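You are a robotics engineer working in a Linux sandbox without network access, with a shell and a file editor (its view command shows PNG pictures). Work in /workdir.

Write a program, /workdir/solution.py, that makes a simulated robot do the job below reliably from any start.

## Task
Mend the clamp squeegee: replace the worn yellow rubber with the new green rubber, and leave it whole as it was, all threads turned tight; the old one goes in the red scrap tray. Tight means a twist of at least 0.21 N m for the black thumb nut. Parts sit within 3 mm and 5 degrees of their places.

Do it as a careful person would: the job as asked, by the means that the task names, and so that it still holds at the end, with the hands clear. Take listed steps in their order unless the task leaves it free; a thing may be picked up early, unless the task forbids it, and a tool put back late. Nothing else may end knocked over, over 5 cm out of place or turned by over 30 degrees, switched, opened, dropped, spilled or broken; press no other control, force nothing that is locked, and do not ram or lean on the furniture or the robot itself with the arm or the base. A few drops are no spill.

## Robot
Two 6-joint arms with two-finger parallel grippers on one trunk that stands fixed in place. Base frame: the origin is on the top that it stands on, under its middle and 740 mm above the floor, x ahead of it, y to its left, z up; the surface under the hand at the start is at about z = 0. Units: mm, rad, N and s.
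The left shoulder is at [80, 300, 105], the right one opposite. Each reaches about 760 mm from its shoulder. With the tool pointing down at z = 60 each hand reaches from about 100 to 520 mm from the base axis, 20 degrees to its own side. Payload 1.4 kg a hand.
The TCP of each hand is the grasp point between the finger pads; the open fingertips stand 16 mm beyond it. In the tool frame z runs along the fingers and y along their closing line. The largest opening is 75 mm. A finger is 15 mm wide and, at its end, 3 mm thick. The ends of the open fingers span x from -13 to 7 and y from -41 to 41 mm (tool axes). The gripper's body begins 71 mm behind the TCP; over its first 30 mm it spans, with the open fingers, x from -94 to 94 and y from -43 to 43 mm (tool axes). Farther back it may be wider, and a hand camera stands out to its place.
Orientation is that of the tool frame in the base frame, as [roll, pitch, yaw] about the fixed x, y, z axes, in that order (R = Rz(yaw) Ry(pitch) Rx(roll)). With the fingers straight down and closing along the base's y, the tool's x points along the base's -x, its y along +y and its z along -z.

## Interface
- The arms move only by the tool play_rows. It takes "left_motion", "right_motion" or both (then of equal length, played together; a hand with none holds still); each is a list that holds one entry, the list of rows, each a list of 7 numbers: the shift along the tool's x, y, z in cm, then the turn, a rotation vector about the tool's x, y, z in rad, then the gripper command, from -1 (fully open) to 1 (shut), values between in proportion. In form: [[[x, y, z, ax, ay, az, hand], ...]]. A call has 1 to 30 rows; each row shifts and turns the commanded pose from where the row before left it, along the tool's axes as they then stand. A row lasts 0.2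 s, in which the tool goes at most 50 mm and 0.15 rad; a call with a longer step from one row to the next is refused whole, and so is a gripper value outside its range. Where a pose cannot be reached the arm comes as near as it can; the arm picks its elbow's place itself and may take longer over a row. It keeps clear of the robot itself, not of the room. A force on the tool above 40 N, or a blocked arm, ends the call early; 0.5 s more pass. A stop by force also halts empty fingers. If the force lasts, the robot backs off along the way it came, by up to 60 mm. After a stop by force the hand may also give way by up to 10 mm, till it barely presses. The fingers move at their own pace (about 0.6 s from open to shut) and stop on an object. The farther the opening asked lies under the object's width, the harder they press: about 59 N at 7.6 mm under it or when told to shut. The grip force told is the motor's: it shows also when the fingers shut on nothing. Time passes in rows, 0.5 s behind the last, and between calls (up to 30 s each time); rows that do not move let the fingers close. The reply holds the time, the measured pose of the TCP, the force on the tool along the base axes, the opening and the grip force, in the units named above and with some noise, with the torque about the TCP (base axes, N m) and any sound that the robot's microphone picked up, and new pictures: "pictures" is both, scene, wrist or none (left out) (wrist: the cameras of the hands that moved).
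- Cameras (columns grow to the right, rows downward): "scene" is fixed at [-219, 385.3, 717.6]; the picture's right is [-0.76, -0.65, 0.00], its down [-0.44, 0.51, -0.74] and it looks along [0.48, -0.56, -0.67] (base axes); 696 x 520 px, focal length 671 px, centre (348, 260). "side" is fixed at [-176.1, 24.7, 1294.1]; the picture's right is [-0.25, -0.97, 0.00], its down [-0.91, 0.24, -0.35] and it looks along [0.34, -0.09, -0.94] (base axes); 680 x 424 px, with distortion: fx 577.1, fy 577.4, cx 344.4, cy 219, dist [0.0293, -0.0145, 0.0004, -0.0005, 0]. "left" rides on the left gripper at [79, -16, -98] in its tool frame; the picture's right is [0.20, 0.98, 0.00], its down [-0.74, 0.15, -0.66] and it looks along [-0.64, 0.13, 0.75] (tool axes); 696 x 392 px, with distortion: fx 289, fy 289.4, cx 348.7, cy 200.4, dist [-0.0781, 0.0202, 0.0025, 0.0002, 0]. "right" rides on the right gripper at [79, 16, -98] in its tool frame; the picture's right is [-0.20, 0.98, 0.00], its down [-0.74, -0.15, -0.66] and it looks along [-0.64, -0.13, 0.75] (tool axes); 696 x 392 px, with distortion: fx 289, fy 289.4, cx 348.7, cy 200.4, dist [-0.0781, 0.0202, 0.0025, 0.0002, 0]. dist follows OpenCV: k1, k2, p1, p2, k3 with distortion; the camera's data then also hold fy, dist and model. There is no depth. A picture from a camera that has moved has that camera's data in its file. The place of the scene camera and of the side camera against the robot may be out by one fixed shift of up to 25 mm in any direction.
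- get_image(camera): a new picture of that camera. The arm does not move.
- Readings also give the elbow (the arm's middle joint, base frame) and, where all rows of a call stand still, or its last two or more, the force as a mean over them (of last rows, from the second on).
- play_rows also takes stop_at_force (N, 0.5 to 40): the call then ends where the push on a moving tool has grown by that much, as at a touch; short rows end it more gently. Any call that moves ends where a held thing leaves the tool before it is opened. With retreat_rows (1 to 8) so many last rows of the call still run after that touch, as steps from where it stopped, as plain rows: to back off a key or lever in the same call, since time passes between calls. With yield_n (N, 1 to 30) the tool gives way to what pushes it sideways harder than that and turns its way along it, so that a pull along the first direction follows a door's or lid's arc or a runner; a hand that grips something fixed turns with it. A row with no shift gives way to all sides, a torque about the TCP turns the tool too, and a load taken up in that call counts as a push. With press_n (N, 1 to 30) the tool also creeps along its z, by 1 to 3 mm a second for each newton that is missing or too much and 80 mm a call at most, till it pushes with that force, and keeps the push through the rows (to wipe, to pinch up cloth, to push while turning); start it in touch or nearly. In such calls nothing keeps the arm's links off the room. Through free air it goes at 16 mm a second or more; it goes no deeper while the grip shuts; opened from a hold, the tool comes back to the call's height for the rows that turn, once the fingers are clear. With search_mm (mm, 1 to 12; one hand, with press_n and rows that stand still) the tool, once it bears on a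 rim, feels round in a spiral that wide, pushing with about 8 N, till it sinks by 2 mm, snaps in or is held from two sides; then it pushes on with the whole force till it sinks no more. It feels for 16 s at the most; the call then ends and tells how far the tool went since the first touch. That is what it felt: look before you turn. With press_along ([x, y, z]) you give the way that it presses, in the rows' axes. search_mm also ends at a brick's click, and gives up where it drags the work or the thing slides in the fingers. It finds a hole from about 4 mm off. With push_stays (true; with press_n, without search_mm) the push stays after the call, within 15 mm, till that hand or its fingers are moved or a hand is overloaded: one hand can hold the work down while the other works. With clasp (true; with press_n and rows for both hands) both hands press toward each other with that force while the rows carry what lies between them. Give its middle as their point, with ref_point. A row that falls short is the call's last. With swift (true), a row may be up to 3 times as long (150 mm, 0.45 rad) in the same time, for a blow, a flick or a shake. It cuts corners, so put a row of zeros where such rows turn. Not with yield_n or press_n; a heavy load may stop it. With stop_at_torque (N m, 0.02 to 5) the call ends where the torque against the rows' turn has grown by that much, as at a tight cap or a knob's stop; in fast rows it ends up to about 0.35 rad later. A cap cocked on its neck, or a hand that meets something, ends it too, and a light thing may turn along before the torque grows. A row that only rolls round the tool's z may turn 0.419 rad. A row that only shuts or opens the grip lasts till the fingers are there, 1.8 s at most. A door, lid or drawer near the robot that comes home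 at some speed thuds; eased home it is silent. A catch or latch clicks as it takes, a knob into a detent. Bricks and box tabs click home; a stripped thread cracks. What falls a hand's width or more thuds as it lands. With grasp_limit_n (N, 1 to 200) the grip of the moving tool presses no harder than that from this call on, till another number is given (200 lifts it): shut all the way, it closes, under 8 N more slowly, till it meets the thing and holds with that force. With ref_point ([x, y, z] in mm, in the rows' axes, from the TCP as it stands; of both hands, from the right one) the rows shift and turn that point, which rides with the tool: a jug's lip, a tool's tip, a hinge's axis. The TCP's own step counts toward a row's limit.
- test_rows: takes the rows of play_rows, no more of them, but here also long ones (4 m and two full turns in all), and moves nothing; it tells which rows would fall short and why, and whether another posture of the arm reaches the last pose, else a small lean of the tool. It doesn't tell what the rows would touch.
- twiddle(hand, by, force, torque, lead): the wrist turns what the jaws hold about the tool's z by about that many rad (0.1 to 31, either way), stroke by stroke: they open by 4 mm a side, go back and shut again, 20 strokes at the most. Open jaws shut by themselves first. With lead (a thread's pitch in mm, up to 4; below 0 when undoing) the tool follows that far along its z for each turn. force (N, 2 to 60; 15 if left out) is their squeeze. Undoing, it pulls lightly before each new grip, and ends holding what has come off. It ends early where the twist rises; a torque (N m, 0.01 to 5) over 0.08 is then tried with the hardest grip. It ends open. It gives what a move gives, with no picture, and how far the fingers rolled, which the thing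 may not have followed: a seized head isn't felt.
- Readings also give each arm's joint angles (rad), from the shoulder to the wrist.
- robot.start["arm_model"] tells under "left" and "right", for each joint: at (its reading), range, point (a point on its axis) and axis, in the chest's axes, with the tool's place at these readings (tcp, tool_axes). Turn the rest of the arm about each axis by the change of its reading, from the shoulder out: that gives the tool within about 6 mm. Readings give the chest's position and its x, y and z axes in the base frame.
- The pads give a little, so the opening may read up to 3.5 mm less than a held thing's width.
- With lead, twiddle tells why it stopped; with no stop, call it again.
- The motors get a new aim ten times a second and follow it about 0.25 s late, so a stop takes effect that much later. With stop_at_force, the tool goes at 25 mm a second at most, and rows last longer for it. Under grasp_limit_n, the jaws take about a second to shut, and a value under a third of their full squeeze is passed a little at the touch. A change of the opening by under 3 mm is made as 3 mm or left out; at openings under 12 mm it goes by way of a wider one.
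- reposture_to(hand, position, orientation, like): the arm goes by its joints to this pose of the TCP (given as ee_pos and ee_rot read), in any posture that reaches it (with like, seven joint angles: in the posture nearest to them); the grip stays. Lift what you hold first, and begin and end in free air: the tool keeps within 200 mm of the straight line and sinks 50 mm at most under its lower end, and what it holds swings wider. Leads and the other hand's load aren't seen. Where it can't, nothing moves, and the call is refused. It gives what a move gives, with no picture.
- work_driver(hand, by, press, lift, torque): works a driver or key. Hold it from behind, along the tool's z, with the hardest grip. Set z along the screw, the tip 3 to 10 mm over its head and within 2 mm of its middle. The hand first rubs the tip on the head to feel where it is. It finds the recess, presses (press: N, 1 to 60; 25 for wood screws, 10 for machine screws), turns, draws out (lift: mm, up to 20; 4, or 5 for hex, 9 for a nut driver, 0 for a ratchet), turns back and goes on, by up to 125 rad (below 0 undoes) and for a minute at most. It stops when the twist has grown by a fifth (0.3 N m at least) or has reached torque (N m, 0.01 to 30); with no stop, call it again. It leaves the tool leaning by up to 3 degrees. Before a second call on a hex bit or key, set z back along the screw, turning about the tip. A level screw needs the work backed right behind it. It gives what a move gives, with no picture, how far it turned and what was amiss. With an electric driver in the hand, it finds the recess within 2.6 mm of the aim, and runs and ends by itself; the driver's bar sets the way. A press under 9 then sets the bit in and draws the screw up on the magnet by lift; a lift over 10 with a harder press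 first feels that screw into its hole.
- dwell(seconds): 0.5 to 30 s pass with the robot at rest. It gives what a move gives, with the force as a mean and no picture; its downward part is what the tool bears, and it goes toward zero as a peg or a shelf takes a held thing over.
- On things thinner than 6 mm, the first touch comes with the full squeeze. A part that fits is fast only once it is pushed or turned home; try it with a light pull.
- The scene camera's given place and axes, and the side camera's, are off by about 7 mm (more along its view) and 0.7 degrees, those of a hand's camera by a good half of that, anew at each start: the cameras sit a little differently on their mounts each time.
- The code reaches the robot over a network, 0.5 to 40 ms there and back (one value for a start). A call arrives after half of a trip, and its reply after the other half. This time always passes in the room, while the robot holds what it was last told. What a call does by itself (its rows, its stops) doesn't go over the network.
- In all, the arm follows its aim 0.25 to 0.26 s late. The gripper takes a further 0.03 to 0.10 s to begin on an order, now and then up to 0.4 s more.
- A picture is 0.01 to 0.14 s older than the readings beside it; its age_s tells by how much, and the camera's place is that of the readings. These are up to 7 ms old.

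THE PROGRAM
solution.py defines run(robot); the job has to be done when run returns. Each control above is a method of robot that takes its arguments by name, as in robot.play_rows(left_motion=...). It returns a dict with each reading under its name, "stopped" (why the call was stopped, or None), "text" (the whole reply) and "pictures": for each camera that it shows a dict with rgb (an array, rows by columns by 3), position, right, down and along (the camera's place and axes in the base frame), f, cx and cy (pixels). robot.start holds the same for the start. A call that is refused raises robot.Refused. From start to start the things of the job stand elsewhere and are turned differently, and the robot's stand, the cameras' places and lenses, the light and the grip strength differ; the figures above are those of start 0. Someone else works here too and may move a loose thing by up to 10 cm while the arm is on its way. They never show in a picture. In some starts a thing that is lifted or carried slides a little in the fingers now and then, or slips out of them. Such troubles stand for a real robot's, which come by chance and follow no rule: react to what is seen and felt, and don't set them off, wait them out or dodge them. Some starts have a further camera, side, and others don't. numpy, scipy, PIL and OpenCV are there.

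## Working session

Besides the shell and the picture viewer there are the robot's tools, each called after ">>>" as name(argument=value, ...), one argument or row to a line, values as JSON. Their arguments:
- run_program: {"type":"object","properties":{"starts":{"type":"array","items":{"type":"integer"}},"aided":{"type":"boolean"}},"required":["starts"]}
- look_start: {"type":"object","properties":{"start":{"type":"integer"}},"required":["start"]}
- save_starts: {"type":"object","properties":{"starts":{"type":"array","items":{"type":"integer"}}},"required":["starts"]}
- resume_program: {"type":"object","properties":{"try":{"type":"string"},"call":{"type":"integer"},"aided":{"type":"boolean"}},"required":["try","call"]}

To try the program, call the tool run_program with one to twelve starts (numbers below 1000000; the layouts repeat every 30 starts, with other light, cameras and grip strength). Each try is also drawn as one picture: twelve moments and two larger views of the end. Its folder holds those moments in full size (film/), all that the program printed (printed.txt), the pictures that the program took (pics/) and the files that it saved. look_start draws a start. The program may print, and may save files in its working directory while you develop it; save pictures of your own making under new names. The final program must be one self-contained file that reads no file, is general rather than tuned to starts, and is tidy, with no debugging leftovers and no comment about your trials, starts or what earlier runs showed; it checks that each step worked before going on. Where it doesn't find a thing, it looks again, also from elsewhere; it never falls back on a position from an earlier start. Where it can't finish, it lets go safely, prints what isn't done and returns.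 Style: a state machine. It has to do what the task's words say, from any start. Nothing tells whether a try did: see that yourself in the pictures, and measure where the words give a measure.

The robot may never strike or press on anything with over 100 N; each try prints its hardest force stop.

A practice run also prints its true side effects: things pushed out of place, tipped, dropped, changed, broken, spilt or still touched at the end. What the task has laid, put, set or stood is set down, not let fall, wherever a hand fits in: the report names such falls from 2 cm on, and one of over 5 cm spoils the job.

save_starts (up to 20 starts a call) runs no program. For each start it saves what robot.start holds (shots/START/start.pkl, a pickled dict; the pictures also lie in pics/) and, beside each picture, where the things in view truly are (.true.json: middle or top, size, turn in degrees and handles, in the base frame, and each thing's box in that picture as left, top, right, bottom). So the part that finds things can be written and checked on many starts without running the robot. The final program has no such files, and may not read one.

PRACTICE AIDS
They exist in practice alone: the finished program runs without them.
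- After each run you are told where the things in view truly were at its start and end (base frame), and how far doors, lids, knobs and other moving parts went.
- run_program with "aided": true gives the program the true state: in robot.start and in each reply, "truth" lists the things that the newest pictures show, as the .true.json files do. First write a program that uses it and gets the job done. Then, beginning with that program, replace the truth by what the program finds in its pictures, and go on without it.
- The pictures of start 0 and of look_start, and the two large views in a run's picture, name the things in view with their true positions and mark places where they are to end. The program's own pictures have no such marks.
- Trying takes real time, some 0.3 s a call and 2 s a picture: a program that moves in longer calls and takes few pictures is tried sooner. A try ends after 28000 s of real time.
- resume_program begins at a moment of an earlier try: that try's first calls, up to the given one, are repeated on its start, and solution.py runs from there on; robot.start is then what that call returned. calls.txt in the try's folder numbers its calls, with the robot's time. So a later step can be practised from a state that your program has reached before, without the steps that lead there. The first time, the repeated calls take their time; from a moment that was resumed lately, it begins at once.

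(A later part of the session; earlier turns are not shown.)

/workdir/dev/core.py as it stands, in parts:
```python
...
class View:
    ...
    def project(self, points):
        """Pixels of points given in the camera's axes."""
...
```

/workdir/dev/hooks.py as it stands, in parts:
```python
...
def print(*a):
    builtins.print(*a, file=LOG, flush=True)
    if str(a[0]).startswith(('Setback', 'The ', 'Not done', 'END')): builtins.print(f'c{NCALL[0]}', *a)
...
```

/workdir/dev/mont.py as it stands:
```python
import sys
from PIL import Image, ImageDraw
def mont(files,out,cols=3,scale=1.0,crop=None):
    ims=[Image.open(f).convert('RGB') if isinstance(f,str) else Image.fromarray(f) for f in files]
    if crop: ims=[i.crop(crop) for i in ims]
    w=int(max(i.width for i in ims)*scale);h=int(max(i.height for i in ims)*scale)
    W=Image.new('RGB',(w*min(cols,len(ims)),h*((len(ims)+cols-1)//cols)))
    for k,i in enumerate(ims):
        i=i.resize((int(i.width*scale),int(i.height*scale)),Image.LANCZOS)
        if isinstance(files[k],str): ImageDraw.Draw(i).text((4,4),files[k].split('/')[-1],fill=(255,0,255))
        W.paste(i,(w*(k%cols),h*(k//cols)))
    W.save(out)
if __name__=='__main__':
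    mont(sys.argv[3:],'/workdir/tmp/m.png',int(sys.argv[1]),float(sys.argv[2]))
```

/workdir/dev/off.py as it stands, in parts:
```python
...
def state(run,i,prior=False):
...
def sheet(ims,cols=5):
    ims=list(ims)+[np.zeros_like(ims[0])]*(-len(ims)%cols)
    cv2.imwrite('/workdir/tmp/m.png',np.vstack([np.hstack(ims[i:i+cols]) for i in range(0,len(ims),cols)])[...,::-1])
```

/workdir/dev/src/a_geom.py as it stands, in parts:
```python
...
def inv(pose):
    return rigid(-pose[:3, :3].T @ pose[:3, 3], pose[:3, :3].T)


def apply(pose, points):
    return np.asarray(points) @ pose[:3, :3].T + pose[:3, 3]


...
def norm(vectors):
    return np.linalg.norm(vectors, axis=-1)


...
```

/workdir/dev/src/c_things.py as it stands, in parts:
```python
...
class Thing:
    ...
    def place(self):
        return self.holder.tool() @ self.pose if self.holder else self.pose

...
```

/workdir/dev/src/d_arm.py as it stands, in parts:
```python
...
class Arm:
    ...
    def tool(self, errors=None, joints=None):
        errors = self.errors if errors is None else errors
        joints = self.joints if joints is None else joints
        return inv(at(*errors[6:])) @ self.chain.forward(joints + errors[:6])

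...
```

```bash
cd /workdir/dev && cat src/e_scene.py
```

```text
# ---------------------------------------------------------------- what the cameras tell

NARROW, WIDE, WIDEST = (8, 4, 2.5), (20, 12, 6, 3, 2.5), (40, 30, 20, 12, 8, 4, 2.5)   # search windows, pixels
Edges = namedtuple('Edges', 'points pixels normals weights kinds')


def spot(sights, marks, area, yaws, cell, count=1):
    """The likeliest poses of a pattern of marks within an area, in the frame of the cameras' poses.

    The pictures are laid flat at each mark's height, and the pattern is tried at every place and yaw.
    """
    reach = int(max(norm(np.array(face)[:, :2]).max() for _, face in marks) / cell) + 8
    xs, ys = [np.arange(low - reach * cell, high + reach * cell, cell) for low, high in (area[:2], area[2:])]
    ground = np.dstack(np.meshgrid(xs, ys))
    plans = []
    for material, face in marks:
        votes, voters = 0, 0
        for view, camera in sights:
            points = apply(inv(camera), np.insert(ground, 2, face[0][2], axis=2))
            pixels = view.project(points)
            shown = view.sees(pixels) & (points[..., 2] > 20)
            votes += shown * (1.3 * looks_like(view.colours(pixels), material, view.level) - 0.3)
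            voters += shown
        plans.append(np.float32(votes / np.maximum(voters, 1)))
    best, best_yaw = -np.inf, 0
    for yaw in yaws:
        score = 0
        for plan, (_, face) in zip(plans, marks):
            stencil = np.zeros((2 * reach + 1,) * 2, np.float32)
            cv2.fillPoly(stencil, [np.int32(16 * (apply(at(yaw=yaw), face)[:, :2] / cell + reach))], 1, shift=4)
            rim = cv2.dilate(stencil, np.ones((9, 9), np.uint8)) - stencil
            score += cv2.matchTemplate(plan, stencil - 0.6 * rim, cv2.TM_CCORR) / stencil.sum() / len(marks)
        best, best_yaw = np.maximum(best, score), np.where(score > best, yaw, best_yaw)
    found = []
    for _ in range(count):
        row, column = np.unravel_index(np.argmax(best), best.shape)
        if best[row, column] > 0.1:
            found.append(at(xs[column + reach], ys[row + reach], 0, best_yaw[row, column]))
        cv2.circle(best, (int(column), int(row)), int(18 / cell), -1, -1)
    return found


def footprint(points, margin):
    hull = cv2.convexHull(np.float32(points[:, :2]))
    return cv2.convexHull(np.float32(hull + circle(0, 0, 0, margin)[::3, :2]).reshape(-1, 2))


class Scene:
    """The things on the board, and where they are thought to be."""

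    def __init__(self):
        self.board, self.handle, self.tray, self.bar = Board(), Handle(), Tray(), Bar()
        self.old = Rubber('worn rubber', at(z=PLATE_TOP), 'yellow')
        self.new = Rubber('new rubber', at(-20, 335, PLATE_TOP, np.pi / 2), 'green')
        self.nuts = [Nut('right nut', STUDS[0]), Nut('left nut', STUDS[1])]
        self.things = [self.board, self.handle, self.tray, self.old, self.new, self.bar, *self.nuts]

    def on_studs(self, part):
        holes = apply(inv(self.handle.pose) @ part.place(), part.holes)
        near = np.hypot(holes[:, 0], abs(holes[:, 1]) - STUDS[1]) < 4.5
        return bool(near.all() and holes[:, 2].max() < STUD_TOP - 0.5)

    def riders(self):
        """The parts that go wherever the handle goes."""
        return [part for part in self.things if isinstance(part, Part) and not part.holder and self.on_studs(part)]

    def jostle(self):
        """Allow for the squeegee's play between its cleats after it was touched."""
        self.handle.unsettle(1.2, 0, 0, 0.6)
        for part in self.riders():
            part.unsettle(0.25, 0, 0, 0.15)

    def floor(self, part, points, margin):
        """The height of the highest thing but `part` within `margin` of the points, as seen from above."""
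        outline = footprint(points, margin)
        bodies = [apply(thing.place(), shape.vertices) for thing in self.things if thing is not part
                  for shape in thing.shapes if not shape.hollow]
        return max([0.0] + [body[:, 2].max() for body in bodies
                            if cv2.intersectConvexConvex(outline, cv2.convexHull(np.float32(body[:, :2])))[0] > 0])

    def room(self, part, points):
        """How far each set of points stays from all things but `part`; below zero, one is inside."""
        gaps = [(apply(inv(thing.place()), points) @ shape.walls[:, :3].T + shape.walls[:, 3]).max(-1).min(-1)
                for thing in self.things if thing is not part for shape in thing.shapes if shape.solid]
        return np.min(gaps, axis=0)

    def try_poses(self, arm, view, thing, guesses, deviations):
        """Fit a thing from each of the guesses, and take the best fit if it beats the present one."""
        fits = []
        for guess in guesses:
            fits.append(Fit(self, arm, view, WIDE, (thing, guess, deviations)))
            if fits[-1].matches[thing] > 0.88:
                break
        best = max(fits, key=lambda fit: fit.matches[thing], default=None)
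        if best and best.matches[thing] > max(FAIR, thing.match) + 0.1:
            best.accept()


class Fit:
    """The arm's errors and the things' poses that lay the outlines best on a hand camera's picture.

    With a `trial` (a thing, a guess of its pose, and deviations) only that thing is moved.
    """

    def __init__(self, scene, arm, view, windows, trial=None):
        self.scene, self.arm, self.view, self.trial = scene, arm, view, trial
        self.riders = scene.riders()
        self.starts = {thing: thing.pose for thing in scene.things}
        doubts = {thing: thing.doubt for thing in scene.things}
        if trial:
            thing, self.starts[trial[0]], deviations = trial
            axes = np.kron(np.eye(2), thing.pose[:3, :3].T @ self.starts[thing][:3, :3])
            doubts = {thing: axes.T @ thing.spread(*deviations) @ axes}
        self.blocks = {thing: slice(10 + 6 * k, 16 + 6 * k) for k, thing in enumerate(doubts)}
        root = block_diag(np.linalg.cholesky(arm.grown_doubt()) * (not trial), *map(np.linalg.cholesky, doubts.values()))
        state = np.zeros(len(root))
        for window in windows:
            poses = self.in_camera(root @ state)
            self.edges = {thing: self.find_edges(thing, poses, window) for thing in self.blocks}
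            trust = 0.15 * np.concatenate([edges.weights for edges in self.edges.values()])
            for tolerance in (window / 2, window / 4, window / 5):
                misses, slopes = self.linearise(root @ state)
                miss, slopes = np.concatenate(list(misses.values())), slopes @ root
                weighted = slopes.T * trust / (1 + (miss / max(tolerance, 0.7)) ** 2) ** 2
                information = weighted @ slopes + np.eye(len(root))
                state = state - np.linalg.solve(information, weighted @ miss + state)
        self.change, self.doubt = root @ state, root @ np.linalg.solve(information, root.T)
        self.strain, self.misses = state @ state, self.linearise(self.change)[0]
        self.fitting = {thing: (abs(self.misses[thing]) < 1.2) & (edges.weights > 0) for thing, edges in self.edges.items()}
        self.matches = {thing: thing.judge(edges.points, edges.kinds, self.fitting[thing])
                        if len(edges.points) >= ENOUGH_POINTS else 0.0 for thing, edges in self.edges.items()}

    def camera(self, change):
        return self.arm.tool(self.arm.errors + change[:10]) @ self.arm.mount

    def poses(self, change):
        poses = {thing: start @ from_twist(change[self.blocks[thing]]) if thing in self.blocks else start
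                 for thing, start in self.starts.items()}
        shift = poses[self.scene.handle] @ inv(self.scene.handle.pose)
        return {thing: shift @ pose if thing in self.riders else pose for thing, pose in poses.items()}

    def in_camera(self, change):
        camera = self.camera(change)
        return {thing: inv(self.arm.mount if thing.holder else camera) @ pose
                for thing, pose in self.poses(change).items()}

    def find_edges(self, thing, poses, window):
        """A thing's visible outline points, and the edges that the picture has near them."""
        pieces = [Edges(np.zeros((0, 3)), np.zeros((0, 2)), np.zeros((0, 2)), np.zeros(0), np.zeros(0, str))]
        for shape in (shape for shape in thing.shapes if shape.inner):
            points, pixels, normals = shape.outline(self.view, poses[thing])
            if not len(points):
                continue
            shown = self.view.sees(pixels[None])[0]
            for other, pose in poses.items():
                eye, targets = inv(pose)[:3, 3], apply(inv(pose) @ poses[thing], points)
                if other is thing and shape.inner == 'dark':   # no edge shows against more of the same
                    targets = 2 * targets - eye
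                for cover in other.shapes:
                    if cover.solid and cover is not shape and not (shape.hollow and other is thing):
                        shown &= ~cover.covers(eye, targets, -0.4 if other is thing else 0.6)
            if shown.any():
                points, pixels, normals = points[shown], pixels[shown], normals[shown]
                offsets, quality = self.view.find_edges(pixels, normals, shape.inner, shape.outer, window)
                pieces.append(Edges(points, pixels + offsets[:, None] * normals, normals,
                                    quality * (quality > 0.2) / shape.noise ** 2, np.full(len(points), shape.kind)))
        return Edges(*map(np.concatenate, zip(*pieces)))

    def linearise(self, change):
        """By how many pixels each thing's points miss their edges, and how that varies with `change`."""
        camera, poses, project = self.camera(change), self.in_camera(change), self.view.project
        motion = np.array([to_twist(inv(camera) @ self.camera(change[:10] + 1e-5 * unit)) for unit in np.eye(10)]) * 1e5
        misses, slopes = {}, []
        for thing, edges in self.edges.items():
            seen = apply(poses[thing], edges.points)
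            miss, *nudged = [((project(seen + nudge) - edges.pixels) * edges.normals).sum(1)
                             for nudge in (0, *1e-3 * np.eye(3))]
            pull = (np.array(nudged) - miss).T * 1e3
            slope = np.zeros((len(seen), len(change)))
            for body in (thing, self.scene.handle) if thing in self.riders and not self.trial else (thing,):
                along = pull @ poses[body][:3, :3]
                slope[:, self.blocks[body]] = np.c_[along, np.cross(apply(inv(poses[body]), seen), along)]
            if not thing.holder:
                slope[:, :10] = -np.c_[pull, np.cross(seen, pull)] @ motion.T
            misses[thing] = miss
            slopes.append(slope)
        return misses, np.vstack(slopes)

    def merit(self):
        return sum(fitting.sum() for fitting in self.fitting.values()) - self.strain

    def missed(self):
        """The things that should show in the picture, but do not."""
        return [thing for thing, fitting in self.fitting.items()
                if len(fitting) >= 2 * ENOUGH_POINTS and fitting.mean() < 0.3 and self.matches[thing] <= FAIR]

    def accept(self):
        for thing, match in self.matches.items():
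            thing.match, thing.lost = match, match <= FAIR and (thing.lost or thing in self.missed())
        seen = [thing for thing in self.blocks if thing.seen]
        if not self.trial and any(not thing.holder for thing in seen):
            self.arm.errors, self.arm.doubt = self.arm.errors + self.change[:10], self.doubt[:10, :10]
            self.arm.sighted_at = self.arm.joints
        if not self.trial and any(thing in self.riders for thing in seen):
            seen.append(self.scene.handle)
        for thing, block in self.blocks.items():
            if thing in seen:
                thing.doubt = self.doubt[block, block]
            else:
                self.change[block] = 0
        for thing, pose in self.poses(self.change).items():
            thing.pose = from_twist(to_twist(pose))
```

```bash
cd /workdir/dev && cat src/f_handling.py
```

```text
# ---------------------------------------------------------------- looking, picking up, setting down

GAPE = 16.0           # how much wider than a part the fingers open
CLEAR_HEIGHT = 80.0   # at this height the fingertips pass over everything on the board
SEARCH_AREA = (-300, 200, -460, 460)
OUTLOOKS = {'right': [at(-45, 0, 125, 0.5), at(-70, -190, 130, 0.0), at(-110, 60, 135, 1.0), at(-120, -60, 140, 1.6)],
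            'left': [at(-75, 210, 125, -1.1), at(-60, 240, 125, -0.2), at(-40, 310, 120, -1.2)]}


class Bench(Scene):
    """The two arms at the board, with the skills that all steps share."""

    def __init__(self, robot):
        super().__init__()
        self.robot = robot
        self.arms = self.right, self.left = Arm(robot, 'right'), Arm(robot, 'left')
        self.blocked = []   # places where a part would not come to rest

    # ------------------------------------------------------------ the empty hand

    def use(self, arm):
        """Have the other arm out of the way."""
        self.withdraw(self.left if arm is self.right else self.right)

    def withdraw(self, arm):
        if arm.is_out():
            self.travel(arm, arm.tool(joints=arm.rest))

    def travel(self, arm, goal, **options):
        """Bring the empty hand over a place, clear of everything on the way."""
        here = arm.aim()
        way_up = [raised(here, CLEAR_HEIGHT)] * 2 if here[2, 3] < CLEAR_HEIGHT - 4 else []
        arm.move(*way_up, raised(goal, CLEAR_HEIGHT), **options)

    # ------------------------------------------------------------ looking

    def look(self, arm):
        """Bring the arm's and the things' places up to date from the hand camera."""
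        view = arm.view()
        for thing in self.things:
            if thing.holder:
                thing.unsettle(0.7, 0.7, 1, 0.5)
            elif thing.seen:
                thing.unsettle(0.15, 0, 0, 0.08)
        max((Fit(self, arm, view, windows) for windows in (NARROW, WIDE)), key=Fit.merit).accept()
        return view

    def find_board(self, arm):
        """Tie an arm to the board: roughly by the colours, then closely by the outlines."""
        marks = [(material, apply(thing.pose, face)) for thing in (self.board, self.handle, self.tray, self.old, self.new)
                 for material, face in thing.marks]
        for number, outlook in enumerate(OUTLOOKS[arm.side][:3] * 2):
            views = [View(picture) for camera, picture in self.robot.start['pictures'].items()
                     if number % 2 or camera in ('left', 'right')]
            rough = spot([(view, view.told_pose) for view in views], marks, (100, 550, -400, 400),
                         np.arange(-45, 46, 3) * DEG, 6.0)
            if not rough:
                continue
            arm.assume_board(rough[0])
            arm.move(outlook @ DOWN, opening=FULL_OPENING, look=True)
            if arm.calibrate_mount() < 0.55:
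                continue
            view = arm.view()
            for shift in spot([(view, arm.tool() @ arm.mount)], marks, (-70, 70, -70, 70), np.arange(-10, 11) * DEG, 3.0):
                arm.assume_board(rough[0] @ shift)
            fit = Fit(self, arm, view, WIDEST)
            if fit.matches[self.board] > 0.55 and min(fit.matches[self.handle], fit.matches[self.old]) > FAIR:
                return fit.accept()
        raise Setback(f'the {arm.side} hand does not see the squeegee on its board')

    def search(self, arm, view, thing):
        """Look for a thing all over the hand camera's picture."""
        is_nut, camera = isinstance(thing, Nut), arm.tool() @ arm.mount
        yaws = [0] if is_nut else yaw_of(thing.pose) + np.arange(-90, 90, 3) * DEG
        tried = [(nut.place() @ nut.MIDDLE, 20) for nut in self.nuts if is_nut and nut is not thing and not nut.lost]
        guesses = [thing.pose]
        for height, mark in product((BOARD_TOP, BAR_TOP), thing.marks):
            for place in spot([(view, at(z=-height) @ camera)], [mark], SEARCH_AREA, yaws, 3.0, count=4):
                if all(norm((place - other)[:2, 3]) > radius for other, radius in tried):
                    tried.append((place, 5))
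                    floor = self.floor(thing, apply(place, np.array(mark[1]) * 0.4), 1)
                    floor = min(floor, STUD_TOP - 3) if isinstance(thing, Part) else thing.pose[2, 3]
                    guesses += [at(z=floor) @ place @ posture for posture in thing.postures]
        self.try_poses(arm, view, thing, guesses, (6, 2, 1, 15) if is_nut else (6, 5, 4, 3))

    def find(self, thing):
        """Make sure where a thing is, from above its last place and then from one outlook after the other."""
        x, y, _ = last = thing.pose[:3, 3]
        for arm in sorted(self.arms, key=lambda arm: norm(arm.foot() - last)):
            self.use(arm)
            above = at(np.clip(x, -110, -20), y, 125, arm.bearing(thing.pose))
            outlooks = [above] * arm.reaches(above @ DOWN) + OUTLOOKS[arm.side]
            for outlook in sorted(outlooks, key=lambda pose: norm(pose[:3, 3] - last)):
                self.travel(arm, outlook @ DOWN, opening=FULL_OPENING, look=True)
                view = self.look(arm)
                if thing.match < GOOD and (thing.lost or thing.match):
                    self.search(arm, view, thing)
                if thing.match > GOOD:
                    return

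    def make_sure_of(self, thing):
        thing.lost = True
        self.find(thing)
        if thing.lost:
            raise Setback('is nowhere to be seen', thing)

    def track(self, arm, thing):
        """Take a look with an eye on one thing; tells whether it shows about where it was."""
        if arm.load and not arm.grips():
            raise Setback('is not in the fingers', arm.load)
        (self.handle if thing in self.riders() else thing).unsettle(0.8, 0, 0, 0.4)
        view = self.look(arm)
        if thing.match < GOOD and thing.holder:
            slides = [at(x) for x in (0, -7, 7, -16, 16, -26, 26)] + [leaned(turn) for turn in (-0.2, 0.2, -0.45, 0.45)]
            self.try_poses(arm, view, thing, [slide @ thing.pose for slide in slides], (3, 3, 5, 2))
        elif thing.match < GOOD:
            shifts = [at(), at(-4), at(4), at(y=-4), at(y=4)]
            self.try_poses(arm, view, thing, [shift @ thing.pose for shift in shifts], (3, 0.3, 0.2, 3))
        return thing.seen

    def watch(self, arm, thing):
        if not self.track(arm, thing):
            raise Setback('is not where it was', thing)

    def align(self, arm, thing, goal, tolerance):
        """Move and look in turns until the tool stands at `goal()`, which follows the thing."""
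        for _ in range(5):
            arm.move(goal(), step=8, settle=True, look=True)
            self.watch(arm, thing)
            miss = (arm.tool() - goal())[:3, 3]
            if max(norm(miss[:2]), abs(miss[2]) / 2, 60 * abs(yaw_of(arm.tool() @ inv(goal())))) < tolerance:
                return

    def squeegee_rises(self, arm):
        """Whether the hand camera shows the handle off the board."""
        doubt = self.handle.doubt
        self.handle.unsettle(0, 3, 2.5, 0)
        fit = max((Fit(self, arm, arm.view(), windows) for windows in (NARROW, WIDE)), key=Fit.merit)
        self.handle.doubt = doubt
        return apply(fit.poses(fit.change)[self.handle], Part.holes)[:, 2].max() > 3.5

    # ------------------------------------------------------------ picking up

    def grasp_for(self, arm, part, goal):
        """The best way for the arm to hold the part both where it lies and at its goal, if there is one."""
        costs, grasps = map(np.array, zip(*part.grasps()))
        tools, hand = part.pose @ grasps, hand_points(part.width + GAPE)
        points = np.array([apply(tool, hand) for tool in tools])
        room = np.minimum(self.room(part, points), points[..., 2].min(1) - min(part.bottom(), BOARD_TOP) + 1.5)
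        costs += 2 * np.maximum(0, 2 - room) + [0.1 * abs(arm.heading(tool) - arm.bearing(tool)) for tool in tools]
        for grasp in grasps[np.argsort(costs)]:
            if arm.reaches(part.pose @ grasp) and (isinstance(part, Nut) or arm.reaches(goal @ grasp)):
                return grasp
        return None

    def pick(self, arm, part, grasp):
        """Grip a part where it lies."""
        self.use(arm)
        self.travel(arm, part.pose @ grasp, opening=part.width + GAPE, look=True)
        self.watch(arm, part)
        self.align(arm, part, lambda: at(z=22) @ part.pose @ grasp, 2.5)
        self.align(arm, part, lambda: part.pose @ grasp, 1.3)
        arm.grip(0, look=True, grasp_limit_n=part.squeeze)
        self.take(arm, part)
        self.watch(arm, part)

    def fetch(self, part, goal):
        """Pick a part up with an arm that can bring it to the goal."""
        for arm in self.arms:
            grasp = self.grasp_for(arm, part, goal)
            if grasp is not None:
                self.pick(arm, part, grasp)
                return arm
        raise Setback('is out of reach', part)

    def take(self, arm, part):
        part.pose, part.holder, arm.load = inv(arm.tool()) @ part.pose, arm, part
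        part.unsettle(1, 0.5, 1, 1)
        part.squash(arm.width)
        arm.unsure += 10
        self.jostle()

    def lift(self, arm, height):
        """Draw the held part straight up until all of it is above that height."""
        part, start, from_studs = arm.load, arm.aim(), self.on_studs(arm.load)
        for _ in range(4):
            if part.bottom() >= height:
                return arm.resync()
            arm.move(at(z=height - part.bottom() + 5) @ raised(arm.aim(), arm.tool()[2, 3]), step=3, free=False, look=True)
            self.track(arm, part)
            if from_studs and self.squeegee_rises(arm):
                arm.move(start, step=3, free=False)
                raise Setback('takes the handle along', part)
        raise Setback('does not come up', part)

    # ------------------------------------------------------------ setting down

    def carry(self, arm, goal):
        """Carry the held part to above its goal, never higher than what lies beneath calls for."""
        part = arm.load
        self.lift(arm, self.floor(part, apply(part.place(), part.corners), 8) + 3)
        tools = [arm.aim(), *arm.between(arm.aim(), goal @ inv(part.pose), 10, 0.08)]
        bodies = [apply(tool @ part.pose, part.corners) for tool in tools]
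        least = STUD_TOP if max(tilt_of(tool @ DOWN) for tool in tools) > 0.25 else RUBBER_TOP - 4
        floors = ndimage.maximum_filter1d([max(least, self.floor(part, body, 8)) for body in bodies], 3)
        heights = (floors - 10 * abs(np.subtract.outer(*[np.arange(len(floors))] * 2))).max(axis=1) + 9
        arm.move(*[at(z=height - body[:, 2].min()) @ tool for height, body, tool in zip(heights, bodies, tools)], look=True)
        self.track(arm, part)

    def set_down(self, arm, goal):
        """Lower the held part until it rests at its goal, and let go."""
        part = arm.load
        tool, body = goal @ inv(part.pose), apply(goal, part.corners)
        arm.move(at(z=7) @ tool, step=6, free=False)
        for press in (3, 7):
            arm.move(at(z=-press) @ tool, step=2.5, free=False, look=True)
            self.track(arm, part)
            if (apply(part.place(), part.corners) - body)[:, 2].mean() < 2.5:
                return self.release(arm, body[:, 2].min())
        self.blocked.append(goal)
        raise Setback('does not come to rest', part)

    def unload(self, arm):
        part = arm.load
        part.pose, part.holder, arm.load = part.place(), None, None
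        part.doubt, part.lost = part.spread(1.5, 0, 0, 1), True
        part.squash(np.inf)
        arm.unsure += 10
        self.jostle()
        return part

    def release(self, arm, height):
        """Open, rise, and see how the part has come to lie on a floor of that height."""
        part = self.unload(arm)
        part.pose = at(*part.pose[:2, 3], height, yaw_of(part.pose))
        part.doubt = part.spread(1.5, 0, 0, 1)
        if self.on_studs(part):
            part.pose, part.doubt = self.handle.pose @ at(0, part.stud, height), part.spread(0.4, 0, 0, 0.3)
        arm.grip(part.width + GAPE)
        self.travel(arm, at(*arm.aim()[:3, 3], arm.heading(arm.aim())) @ DOWN, step=10, look=True)
        self.look(arm)
        if part.match < GOOD:
            self.make_sure_of(part)

    def righted(self, arm, place):
        """The pose on that place in which the held nut stands as nearly upright as the hand can set it."""
        nut, hand = arm.load, hand_points(arm.load.width + GAPE)
        lean = np.clip(-tipped(DOWN @ nut.pose), *LEANS)
        yaws = arm.bearing(place) + np.linspace(-1.9, 1.9, 21)
        for yaw in yaws[np.argsort(0.1 * abs(yaws - yaws.mean()) + abs(lean * np.cos(yaws)))]:
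            pose = at(yaw=yaw) @ leaned(lean) @ DOWN @ nut.pose
            foot = np.r_[(pose @ nut.MIDDLE)[:2, 3], apply(pose, nut.corners)[:, 2].min()]
            tool = at(*place[:3, 3] - foot) @ pose @ inv(nut.pose)
            if arm.reaches(tool) and self.room(nut, apply(tool, hand)) > 5:
                return tool @ nut.pose
        self.blocked.append(place)
        raise Setback('cannot be set down there', nut)

    def free_place(self, part, wanted):
        """The place on the board nearest to the wanted one with room round it for the fingers."""
        low, high = np.reshape(BOARD_SIZE, (2, 2)).T
        for shift in sorted(product(range(-90, 91, 15), range(-150, 151, 15)), key=norm):
            place = at(*shift) @ wanted
            body = apply(place, part.corners)
            if (((body[:, :2] > low + 8) & (body[:, :2] < high - 8)).all() and self.floor(part, body, 18) == BOARD_TOP
                    and all(norm((place - other)[:2, 3]) > 40 for other in self.blocked)
                    and 150 < norm(self.right.foot() - place[:3, 3]) < 420):
                return place
        raise Setback(f'there is no room for the {part.name}')

    def park(self, part):
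        """Lay a part on a free place of the board."""
        place = self.free_place(part, part.parking)
        arm = part.holder or self.fetch(part, place)
        goal = self.righted(arm, place) if isinstance(part, Nut) else place
        self.carry(arm, goal)
        self.set_down(arm, goal)
        self.blocked.clear()
```

```bash
cd /workdir/dev && cat src/g_job.py; cat hooks.py dbg.py off.py build.sh
```

```text
# ---------------------------------------------------------------- the job

LEAD = 1 / (2 * np.pi)   # how far the studs' thread moves a nut per radian
HALF_STROKE = 1.65       # the wrist turns a nut from this far on one side of its middle to the other
NUT_OPENING = 40.0
TWIST_WANTED, TWIST_ENOUGH = 0.35, 0.27   # N m; both leave a margin over the 0.21 asked for
FEELERS = [(0, 0), (0, -2), (0, 2), (1.7, -1), (-1.7, 1), (1.7, 1), (-1.7, -1), (0, -4), (0, 4)]   # round a stud
MOST_SETBACKS = 8        # in any one state


class State(Enum):
    SURVEY = 'find the squeegee'
    UNDO_RIGHT_NUT = 'take off the right nut'
    UNDO_LEFT_NUT = 'take off the left nut'
    REMOVE_BAR = 'lift off the clamp bar'
    SCRAP_OLD = 'lay the worn rubber in the scrap tray'
    FIT_NEW = 'put the new rubber on the studs'
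    FIT_BAR = 'put the clamp bar back'
    START_RIGHT_NUT = 'start the right nut'
    START_LEFT_NUT = 'start the left nut'
    TIGHTEN_LEFT_NUT = 'tighten the left nut'
    TIGHTEN_RIGHT_NUT = 'tighten the right nut'
    INSPECT = 'check the mended squeegee'
    DONE = 'done'
    RECOVER = 'empty the hands'
    GIVE_UP = 'let go and report'
    FAILED = 'failed'


STEPS = list(State)[:list(State).index(State.DONE) + 1]


class Job(Bench):
    """The state machine. Each step starts from where the things are, so it can be tried again."""

    def __init__(self, robot):
        super().__init__(robot)
        self.state = self.interrupted = State.SURVEY
        self.setbacks = dict.fromkeys(State, 0)

    def step(self):
        right_nut, left_nut = self.nuts
        action, *arguments = {
            State.SURVEY: (self.survey,),
            State.UNDO_RIGHT_NUT: (self.remove_nut, right_nut),
            State.UNDO_LEFT_NUT: (self.remove_nut, left_nut),
            State.REMOVE_BAR: (self.clear_away, self.bar),
            State.SCRAP_OLD: (self.scrap_old,),
            State.FIT_NEW: (self.fit_strip, self.new, PLATE_TOP),
            State.FIT_BAR: (self.fit_strip, self.bar, RUBBER_TOP),
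            State.START_RIGHT_NUT: (self.start_nut, right_nut),
            State.START_LEFT_NUT: (self.start_nut, left_nut),
            State.TIGHTEN_LEFT_NUT: (self.tighten_nut, left_nut),
            State.TIGHTEN_RIGHT_NUT: (self.tighten_nut, right_nut),
            State.INSPECT: (self.inspect,),
            State.RECOVER: (self.recover,),
            State.GIVE_UP: (self.give_up,)}[self.state]
        try:
            if self.state in STEPS:
                self.interrupted = self.state
                self.find_lost_things()
            self.state = action(*arguments) or STEPS[STEPS.index(self.state) + 1]
        except (Setback, self.robot.Refused) as setback:
            print(f'Setback ({self.state.value}): {setback}')
            if getattr(setback, 'thing', None):
                setback.thing.lost = True
            self.setbacks[self.interrupted] += 1
            self.state = State.RECOVER if self.setbacks[self.interrupted] <= MOST_SETBACKS else State.GIVE_UP

    # ------------------------------------------------------------ setbacks

    def find_lost_things(self):
        for thing in self.things:
            if thing.lost and thing is not self.board and self.state is not State.SURVEY:
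                self.find(thing)

    def open_and_rise(self, arm):
        if arm.load:
            self.unload(arm)
        if arm.width < NUT_OPENING - 2 or arm.opening == 0:
            arm.grip(max(NUT_OPENING, arm.width + GAPE))
        arm.unsure += 100
        arm.move(raised(arm.tool(), CLEAR_HEIGHT), step=8, settle=True)
        self.jostle()

    def empty_hand(self, arm):
        if arm.load and arm.grips() and not self.on_studs(arm.load):
            self.park(arm.load)
        elif arm.is_out():
            self.open_and_rise(arm)

    def recover(self):
        for arm in self.arms:
            self.empty_hand(arm)
        return self.interrupted

    def give_up(self):
        for arm, action in product(self.arms, (self.empty_hand, self.open_and_rise, self.withdraw)):
            try:
                action(arm)
            except (Setback, self.robot.Refused) as setback:
                print(f'Setback ({self.state.value}): {setback}')
        print('Not done: ' + '; '.join(state.value for state in STEPS[STEPS.index(self.interrupted):-1]))
        return State.FAILED

    # ------------------------------------------------------------ turning nuts

    def over_nut(self, nut, turn):
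        return at(*nut.pose[:3, 3], self.right.bearing(nut.pose) + turn) @ nut.grasp

    def reach_nut(self, nut):
        """Bring the open fingers round a nut on its stud."""
        arm = self.right
        self.use(arm)
        self.travel(arm, self.over_nut(nut, 0), opening=NUT_OPENING + 4, look=True)
        nut.unsettle(0.3, 1, 0, 0)
        self.watch(arm, nut)
        self.align(arm, nut, lambda: self.over_nut(nut, 0), 1.1)

    def grip_nut(self, nut, turn, look):
        """Open, wind the wrist back to that turn and grip the nut anew."""
        arm = self.right
        arm.grip(NUT_OPENING)
        arm.move(*[self.over_nut(nut, share * turn) for share in (0, 0.5, 1)], turn=0.36, swift=True, free=False, look=look)
        if look:
            self.jostle()
            nut.unsettle(0, 0.5, 0, 0)
            self.watch(arm, nut)
            if norm((self.over_nut(nut, turn) - arm.tool())[:3, 3]) > 2.2:
                self.align(arm, nut, lambda: self.over_nut(nut, turn), 1.1)
        arm.grip(0, grasp_limit_n=nut.squeeze)
        if abs(arm.width - nut.width) > 3:
            raise Setback('is not in the fingers', nut)

    def turn_nut(self, nut, angle, rate, **options):
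        """Turn the gripped nut about its axis, following the thread; tells why it stopped early, if so."""
        arm = self.right
        grasp = inv(nut.pose) if nut.holder else nut.grasp
        arc = [arm.aim() @ inv(grasp) @ at(z=LEAD * turn, yaw=turn) @ grasp
               for turn in np.linspace(0, angle, 2 + int(abs(angle) / rate))[1:]]
        return arm.move(*arc, turn=0.4, swift=True, free=False, rest=2, **options)

    def comes_off(self):
        """Pull at the gripped nut, too lightly to lift the squeegee; tells whether it followed alone."""
        arm = self.right
        height = arm.tool()[2, 3]
        start = at(z=height - arm.aim()[2, 3]) @ arm.aim()
        arm.move(at(z=8) @ start, free=False, rest=2)
        if arm.tool()[2, 3] > height + 4.2:
            arm.move(at(z=12) @ start, free=False, look=True)
            if not self.squeegee_rises(arm):
                return True
        arm.move(start, step=5, free=False)
        return False

    def unscrew(self, nut):
        arm = self.right
        self.reach_nut(nut)
        for stroke in range(20):
            self.grip_nut(nut, -HALF_STROKE, look=stroke % 3 == 2)
            self.turn_nut(nut, 2 * HALF_STROKE, 0.3)
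            nut.pose[2, 3] = min(nut.pose[2, 3] + LEAD * 2 * HALF_STROKE, STUD_TOP - 2)
            if nut.pose[2, 3] > BAR_TOP + 4:
                on_stud = nut.pose
                nut.pose = at(*(arm.tool() @ inv(nut.grasp))[:2, 3], on_stud[2, 3])
                self.take(arm, nut)
                if self.comes_off():
                    return
                self.unload(arm)
                nut.pose, nut.doubt = on_stud, nut.spread(0.3, 0.5, 0, 0)
        raise Setback('does not come off', nut)

    def wrench(self, nut, idle):
        """Tighten in small steps until the twist suffices or the fingers slip; returns the most felt."""
        arm, felt, most = self.right, [0.0, 0.0], 0.0
        self.grip_nut(nut, 0.7, look=False)
        for _ in range(24):
            self.turn_nut(nut, -0.06, 0.1)
            felt.append(arm.twist - idle)
            most = max(most, np.median(felt[-3:]))
            if most >= TWIST_WANTED or norm((arm.aim() - arm.tool())[:2, 3]) > 4:
                break
        return most

    # ------------------------------------------------------------ taking apart

    def survey(self):
        for arm in (self.left, self.right):
            self.use(arm)
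            self.find_board(arm)

    def clear_away(self, part):
        """Lay a part aside unless it is out of the way of the work on the handle already."""
        work = footprint(apply(self.handle.pose, rectangle(-45, 100, -110, 110, 0)), 1)
        if part.holder or cv2.intersectConvexConvex(work, footprint(apply(part.pose, part.corners), 1))[0] > 0:
            self.park(part)

    def remove_nut(self, nut):
        if self.on_studs(nut):
            self.unscrew(nut)
        self.clear_away(nut)

    def in_tray(self, part):
        corners = apply(inv(self.tray.pose) @ part.pose, part.corners)
        return not part.lost and bool((abs(corners) < [53, 123, 20]).all())

    def scrap_old(self):
        def in_the_middle():
            return self.tray.pose @ at(10, 0, TRAY_FLOOR)

        self.make_sure_of(self.tray)
        if not self.in_tray(self.old):
            arm = self.fetch(self.old, in_the_middle())
            self.carry(arm, in_the_middle())
            self.watch(arm, self.tray)
            self.set_down(arm, in_the_middle())
        if not self.in_tray(self.old):
            raise Setback('does not lie in the tray', self.old)

    # ------------------------------------------------------------ putting together

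    def seated(self, part, height):
        return not part.lost and self.on_studs(part) and apply(part.place(), part.holes)[:, 2].max() < height + 2.5

    def pick_to_fit(self, part):
        """Take a part in the right hand as fitting needs it, after laying it down anew as often as needed."""
        arm = self.right
        for _ in range(5):
            if part is self.bar and np.cos(yaw_of(part.pose @ part.grasp @ DOWN) - arm.bearing(part.pose)) < -0.3:
                part.pose = part.pose @ at(yaw=np.pi)   # its ends are alike
            grasp = self.grasp_for(arm, part, self.handle.pose @ at(z=PLATE_TOP))
            if grasp is not None and part.can_be_fitted_with(grasp):
                return self.pick(arm, part, grasp)
            self.park(part)
        raise Setback('cannot be gripped for fitting', part)

    def thread_strip(self, part):
        """Bring the held rubber or bar onto both studs, feeling round for them where it misses."""
        arm = self.right
        self.carry(arm, self.handle.pose @ at(-45, -35))   # from here the plate's corner shows
        self.watch(arm, self.handle)
        self.carry(arm, self.handle.pose)
        for x, y in FEELERS:
            self.align(arm, part, lambda: self.handle.pose @ at(x, y, STUD_TOP + 5) @ inv(part.pose), 0.7)
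            arm.move(self.handle.pose @ at(x, y, STUD_TOP - 7) @ inv(part.pose), step=1.5, free=False, look=True)
            self.watch(arm, part)
            if self.seated(part, STUD_TOP - 5):
                return
            self.lift(arm, STUD_TOP + 1)
        raise Setback('does not go on the studs', part)

    def fit_strip(self, part, height):
        """Thread the rubber or the bar onto the studs and lower it to its seat."""
        arm = self.right
        if self.seated(part, height):
            return
        for other in (*self.nuts, self.bar):
            if other is not part:
                self.clear_away(other)
        self.pick_to_fit(part)
        if not self.on_studs(part):
            self.thread_strip(part)
        for shake in (False, True):
            arm.move(self.handle.pose @ at(z=height - 4) @ inv(part.pose), step=2, settle=shake, free=False, look=True)
            self.jostle()
            self.watch(arm, part)
            if self.seated(part, height + 2):
                self.release(arm, height)
                break
        else:
            self.lift(arm, STUD_TOP + 2)
        if part.holder or not self.seated(part, height):
            raise Setback('does not reach its seat', part)

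    def start_nut(self, nut):
        """Set a nut on its stud and turn it until the thread holds it."""
        arm = self.right

        def over(x, y, z, turn=HALF_STROKE):
            place = self.handle.pose @ at(x, nut.stud + y, z)
            return at(*place[:3, 3], arm.bearing(place) + turn + yaw_of(DOWN @ nut.pose)) @ inv(nut.pose)

        if self.on_studs(nut):
            return
        self.pick_to_fit(nut)
        self.carry(arm, over(0, 0, STUD_TOP, 0) @ nut.pose)
        for x, y in FEELERS[:7]:
            if tilt_of(DOWN @ nut.pose) > 12 * DEG:
                raise Setback('is askew in the fingers', nut)
            arm.move(over(x, y, STUD_TOP + 6))
            self.align(arm, nut, lambda: over(x, y, STUD_TOP + 4), 0.8)
            arm.move(over(x, y, STUD_TOP - 6), step=1.5, free=False)
            self.turn_nut(nut, -2 * HALF_STROKE, 0.2, look=True)
            self.jostle()
            self.watch(arm, nut)
            if not self.comes_off():
                return self.release(arm, min(nut.bottom(), STUD_TOP - 2))
        raise Setback('does not take the thread', nut)

    def tighten_nut(self, nut):
        """Run a nut down in long strokes until it bears, then turn it on slowly by the twist felt."""
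        arm, idle = self.right, [0.0]
        self.start_nut(nut)
        self.reach_nut(nut)
        for stroke in range(22):
            self.grip_nut(nut, HALF_STROKE, look=stroke % 3 == 2)
            rate = 0.3 if nut.pose[2, 3] > BAR_TOP + 1.8 else 0.15
            stopped = self.turn_nut(nut, -2 * HALF_STROKE, rate, stop_at_torque=0.2)
            nut.pose = raised(at(z=-LEAD * 2 * HALF_STROKE) @ nut.pose, BAR_TOP)
            if not stopped:
                idle.append(arm.twist)
                continue
            self.open_and_rise(arm)
            self.reach_nut(nut)
            twist = self.wrench(nut, np.median(idle)) if self.seated(nut, BAR_TOP) else 0
            if twist >= TWIST_ENOUGH:
                print(f'The {nut.name} is tight at {twist:.2f} N m.')
                return self.open_and_rise(arm)
        raise Setback('does not get tight', nut)

    def inspect(self):
        for part, height in ((self.new, PLATE_TOP), (self.bar, RUBBER_TOP), *[(nut, BAR_TOP) for nut in self.nuts]):
            self.make_sure_of(part)
            if not self.seated(part, height):
                raise Setback('is not in its place', part)
        self.make_sure_of(self.old)
        self.scrap_old()
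        for arm in self.arms:
            self.withdraw(arm)
        print('The squeegee is mended.')


def run(robot):
    job = Job(robot)
    while job.state not in (State.DONE, State.FAILED):
        job.step()
import sys, types, traceback, builtins
LOG = open('log.txt', 'w')
def print(*a):
    builtins.print(*a, file=LOG, flush=True)
    if str(a[0]).startswith(('Setback', 'The ', 'Not done', 'END')): builtins.print(f'c{NCALL[0]}', *a)
_accept, _play, _rises = Fit.accept, Arm.play, Bench.squeegee_rises
def callers(skip=('fit', 'look', 'watch', 'move', 'play', 'grip', 'step', 'run', 'main', '<lambda>', 'callers', 'work')):
    return '/'.join([f.name for f in traceback.extract_stack() if f.filename.endswith('solution.py') and f.name not in skip][-2:])
def accept(self):
    arm = self.arm
    prior = dict(errors=arm.errors, doubt=arm.doubt, sighted_at=arm.sighted_at, things={t.name: (t.pose, t.doubt) for t in self.scene.things})
    _accept(self); n = snap(self, prior)
    if self.trial: print(f'  #{n} try', ms(self), ps(self.trial[0].place())); return
    print(f'  #{n}', ps(arm.tool(), 1), ms(self), 's%.0f' % self.strain,
          ('load' + ps(arm.load.place()) + ' in' + ps(arm.load.grasp @ arm.load.pose) + ' H' + ps(self.scene.handle.pose)) if arm.load else '')
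    if ORIGIN: print('     T', true_places())
def rises(self, arm):
    doubt = self.handle.doubt; self.handle.unsettle(0, 3, 2.5, 0)
    fit = max((Fit(self, arm, arm.view(), windows) for windows in (NARROW, WIDE)), key=Fit.merit); self.handle.doubt = doubt
    z = apply(fit.poses(fit.change)[self.handle], Part.holes)[:, 2]
    print(f'  #{snap(fit, None)} RISES', z, ms(fit)); return _rises(self, arm)
def play(self, commands, *a, **k):
    out = _play(self, commands, *a, **k); r = self.reply; s = self.side
    print(f"{r['time_s']:.0f} c{NCALL[0]} {s[0]} {callers()}", ps(self.tool(), 1), 'd', ps(inv(self.aim() @ DOWN) @ self.tool(), 1), 'F', np.round(r.get(s + '_mean force', self.force), 1), 'Mz', r[s + '_moment'][2], 'w', self.width, r[s + '_grasp_force'],
          'STOP ' + str(out) if out else '', ' '.join(f'{k}={v}' for k, v in r.items() if 'sound' in k or 'heard' in k))
    return out
Fit.accept, Arm.play, Bench.squeegee_rises = accept, play, rises
NCALL, TRUTH, ORIGIN = [0], [[]], []
def true_places():
    if not ORIGIN: return ''
    return ' '.join('%s(%.0f %.0f %.0f y%.0f t%.0f)' % (t['name'][:4], *apply(inv(ORIGIN[0]), t['centre']), t['yaw'] + 90 - yaw_of(ORIGIN[0]) / DEG, t['tilt']) for t in TRUTH[0] if 'centre' in t and 'board' not in t['name'] and 'leaf' not in t['name'])
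class Counting:
    def __init__(s, robot): s.r = robot; s.start = robot.start; s.Refused = robot.Refused
    def __getattr__(s, name):
        f = getattr(s.r, name)
        def g(**k):
            NCALL[0] += 1; r = f(**k)
            if r.get('truth'): TRUTH[0] = r['truth']
            odd = [l for l in r['text'].split('\n') if ('sound' in l or 'heard' in l or 'short' in l) and 'truth' not in l]
            if odd: print('   TEXT', odd)
            return r
        return g
def attach(job, robot): job.robot = job.left.robot = job.right.robot = robot
_step = Job.step
def step(self):
    robot = self.robot; attach(self, None); pickle.dump((self, NCALL[0], robot.start), open(f'cp_{NCALL[0]:03d}_{self.state.name}.pkl', 'wb')); attach(self, robot)
    print('=====', self.state.name, 'call', NCALL[0])
    if self.state.name == UNTIL: raise SystemExit
    return _step(self)
Job.step = step
def run(robot):
    m = types.ModuleType(__name__); m.__dict__.update(globals()); sys.modules[__name__] = m
    robot = Counting(robot)
    if RESUME:
        job, NCALL[0], robot.start = pickle.load(open(RESUME, 'rb')); attach(job, robot)
    else: job = Job(robot)
    ORIGIN.extend(at(*t['centre'][:2], 0, (t['yaw'] + 90) * DEG) for t in robot.start.get('truth', []) if t['name'] == 'clamp bar')
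    try: main(job)
    except SystemExit: pass
    finally: LOG.flush()
def main(job):
    while job.state not in (State.DONE, State.FAILED): job.step()
    print('END', job.state.name, {k.name: v for k, v in job.setbacks.items() if v})

# ---- development hooks
import pickle, os, time, copy
np.set_printoptions(precision=2, suppress=True, linewidth=220)
U6 = np.array([1, 1, 1, 1 / DEG, 1 / DEG, 1 / DEG])
FITS = []
SHORT = {'board': 'B', 'handle': 'H', 'scrap tray': 'T', 'worn rubber': 'old', 'new rubber': 'new', 'clamp bar': 'bar', 'right nut': 'n0', 'left nut': 'n1'}
def ps(T, tool=False):
    T = T @ DOWN if tool else T
    if tilt_of(T) > 2.6: return '(%.1f %.1f %.1f | upside %.0f)' % (*T[:3, 3], tilt_of(T) / DEG)
    e = to_twist(at(yaw=-yaw_of(T)) @ T)[3:] / DEG
    return '(%.1f %.1f %.1f | %.1f %.1f %.1f)' % (*T[:3, 3], e[0], e[1], yaw_of(T) / DEG)
def ms(fit): return ' '.join(f"{SHORT[t.name]}:{m:.2f}{'!' if t in fit.missed() else ''}" for t, m in fit.matches.items() if len(fit.fitting[t]) >= 24)
def overlay(fit, s=1.25):
    im = cv2.resize(np.clip(fit.view.rgb, 0, 255).astype(np.uint8), None, fx=s, fy=s, interpolation=cv2.INTER_CUBIC)
    for th, f in fit.edges.items():
        for u, n, w, e in zip(f[1], f[2], f[3], fit.misses[th]):
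            p = u + n * e
            cv2.circle(im, tuple(np.int32((p + .5) * s)), 0 if w == 0 else 1, (0, 255, 255) if w == 0 else (0, 0, 255) if abs(e) < 1.2 else (255, 0, 255), -1)
    return im
def snap(fit, prior):
    n = len(FITS); arm = fit.arm; FITS.append(None)
    os.makedirs('fit', exist_ok=True)
    pickle.dump(dict(side=arm.side, pic=arm.reply['pictures'][arm.side], tool=arm.tool(), mount=arm.mount, width=arm.width, prior=prior,
                     joints=arm.joints, errors=arm.errors, things={t.name: (t.place(), bool(t.holder), t.match) for t in fit.scene.things}), open(f'fit/{n:03d}.pkl', 'wb'))
    cv2.imwrite(f'fit/{n:03d}.jpg', overlay(fit)[..., ::-1], [1, 92])
    return n
from core import *
from scipy.optimize import least_squares
from mont import mont
class Fake:
    def __init__(s,n): s.start=pickle.load(open(f'/workdir/shots/{n%30}/start.pkl','rb'))
_f={}
def state(run,i,prior=False):
    f=pickle.load(open(f'/workdir/runs/{run}/fit/{i:03d}.pkl','rb'))
    n=int(run.split('start')[1].split('_')[0])%30
    n=n if n<20 else 0
    if n not in _f: _f[n]=Fake(n)
    J=Job(_f[n]); A=getattr(J,f['side']); A.joints,A.errors,A.mount,A.width=f['joints'],f['errors'].copy(),f['mount'],f['width']; A.plan=A.sighted_at=A.joints
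    A.reply=dict(pictures={f['side']:f['pic']}); A.doubt=np.diag((A.ERROR_DRIFT*2+1e-4)**2)
    for t in J.things:
        P,held,m=f['things'][t.name]; t.pose=P
        if held: t.holder=A; A.load=t; t.pose=inv(A.tool())@P; t.doubt=t.spread(1,1,1,1); t.squash(A.width)
    if prior:
        p=f['prior']; A.errors,A.doubt,A.sighted_at=p['errors'],p['doubt'],p['sighted_at']
        for t in J.things: t.pose,t.doubt=p['things'][t.name]
    return J,A,A.view()
def rays(v,U):
    K=np.array([[v.focal[0],0,v.centre[0]],[0,v.focal[1],v.centre[1]],[0,0,1]])
    n=cv2.undistortPointsIter(np.array(U,float).reshape(-1,1,2),K,np.array(v.dist,float),None,None,(3,30,1e-9)).reshape(-1,2);return np.c_[n,np.ones(len(n))]

def crop(fit,thing,r=45,s=4):
    im=overlay(fit,s); c=fit.view.project(apply(fit.in_camera(fit.change)[thing],thing.corners.mean(0)))
    im=cv2.copyMakeBorder(im,r*s,r*s,r*s,r*s,cv2.BORDER_CONSTANT); x,y=np.int32(np.clip(c,0,fit.view.size-1)*s)
    im=im[y:y+2*r*s,x:x+2*r*s].copy(); cv2.putText(im,'%.2f'%fit.matches[thing],(4,16),0,.55,(255,255,255),2); return im
def sheet(ims,cols=5):
    ims=list(ims)+[np.zeros_like(ims[0])]*(-len(ims)%cols)
    cv2.imwrite('/workdir/tmp/m.png',np.vstack([np.hstack(ims[i:i+cols]) for i in range(0,len(ims),cols)])[...,::-1])
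#!/bin/bash
# usage: build.sh [RESUME_PKL] [UNTIL] [extra.py]
cd /workdir/dev
cat src/[a-z]_*.py dbg.py > core.py
( cat src/[a-z]_*.py dbg.py hooks.py $3; echo "RESUME='$1'; UNTIL='$2'; QUIET=${QUIET:-0}" ) > ../solution.py
python3 -m pyflakes ../solution.py 2>/dev/null | head; python3 -c "import ast;ast.parse(open('/workdir/solution.py').read())"
```

```bash
cd /workdir/dev && ./build.sh && ls ../runs | tail -20 && cat > t_nut.py <<'E'
from off import *
import glob,random
random.seed(3)
ims=[]
runs=[r.split('/')[-1] for r in sorted(glob.glob('/workdir/runs/01[23]_start*')) if os.path.isdir(r+'/fit')]
print(runs)
items=[]
for r in runs:
    n=len(glob.glob(f'/workdir/runs/{r}/fit/*.pkl'))
    items+=[(r,i) for i in range(n)]
random.shuffle(items)
for r,i in items:
    try: J,A,v=state(r,i)
    except Exception as e: continue
    cam=A.tool()@A.mount
    for nut in J.nuts:
        p=apply(inv(cam)@nut.place(),[0,0,12]); u=v.project(p)
        if p[2]>30 and 40<u[0]<650 and 40<u[1]<350 and v.hidden[int(u[1]),int(u[0])]==0:
            R=int(289*20/p[2]); x,y=np.int32(u)
            im=cv2.copyMakeBorder(np.uint8(v.rgb),R,R,R,R,0)[y:y+2*R,x:x+2*R]
            im=cv2.resize(np.uint8(255*(im/255)**.6),(200,200),interpolation=cv2.INTER_CUBIC); cv2.putText(im,r[2:].replace('_start','s')+' %d d%d'%(i,norm(p)),(2,12),0,.4,(255,255,255),1)
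            ims.append(im)
    if len(ims)>=35: break
sheet(ims[:35],7)
E
python3 t_nut.py
```

```text
003_start1
003_start11
003_start2
004_start0
005_start0
005_start11
006_start0
007_start0
008_start0
008_start3
009_start3
010_start3
011_start3
012_start3
013_start0
013_start1
013_start11
013_start2
013_start4
013_start7
['012_start3', '013_start0', '013_start1', '013_start11', '013_start2', '013_start4', '013_start7']
```

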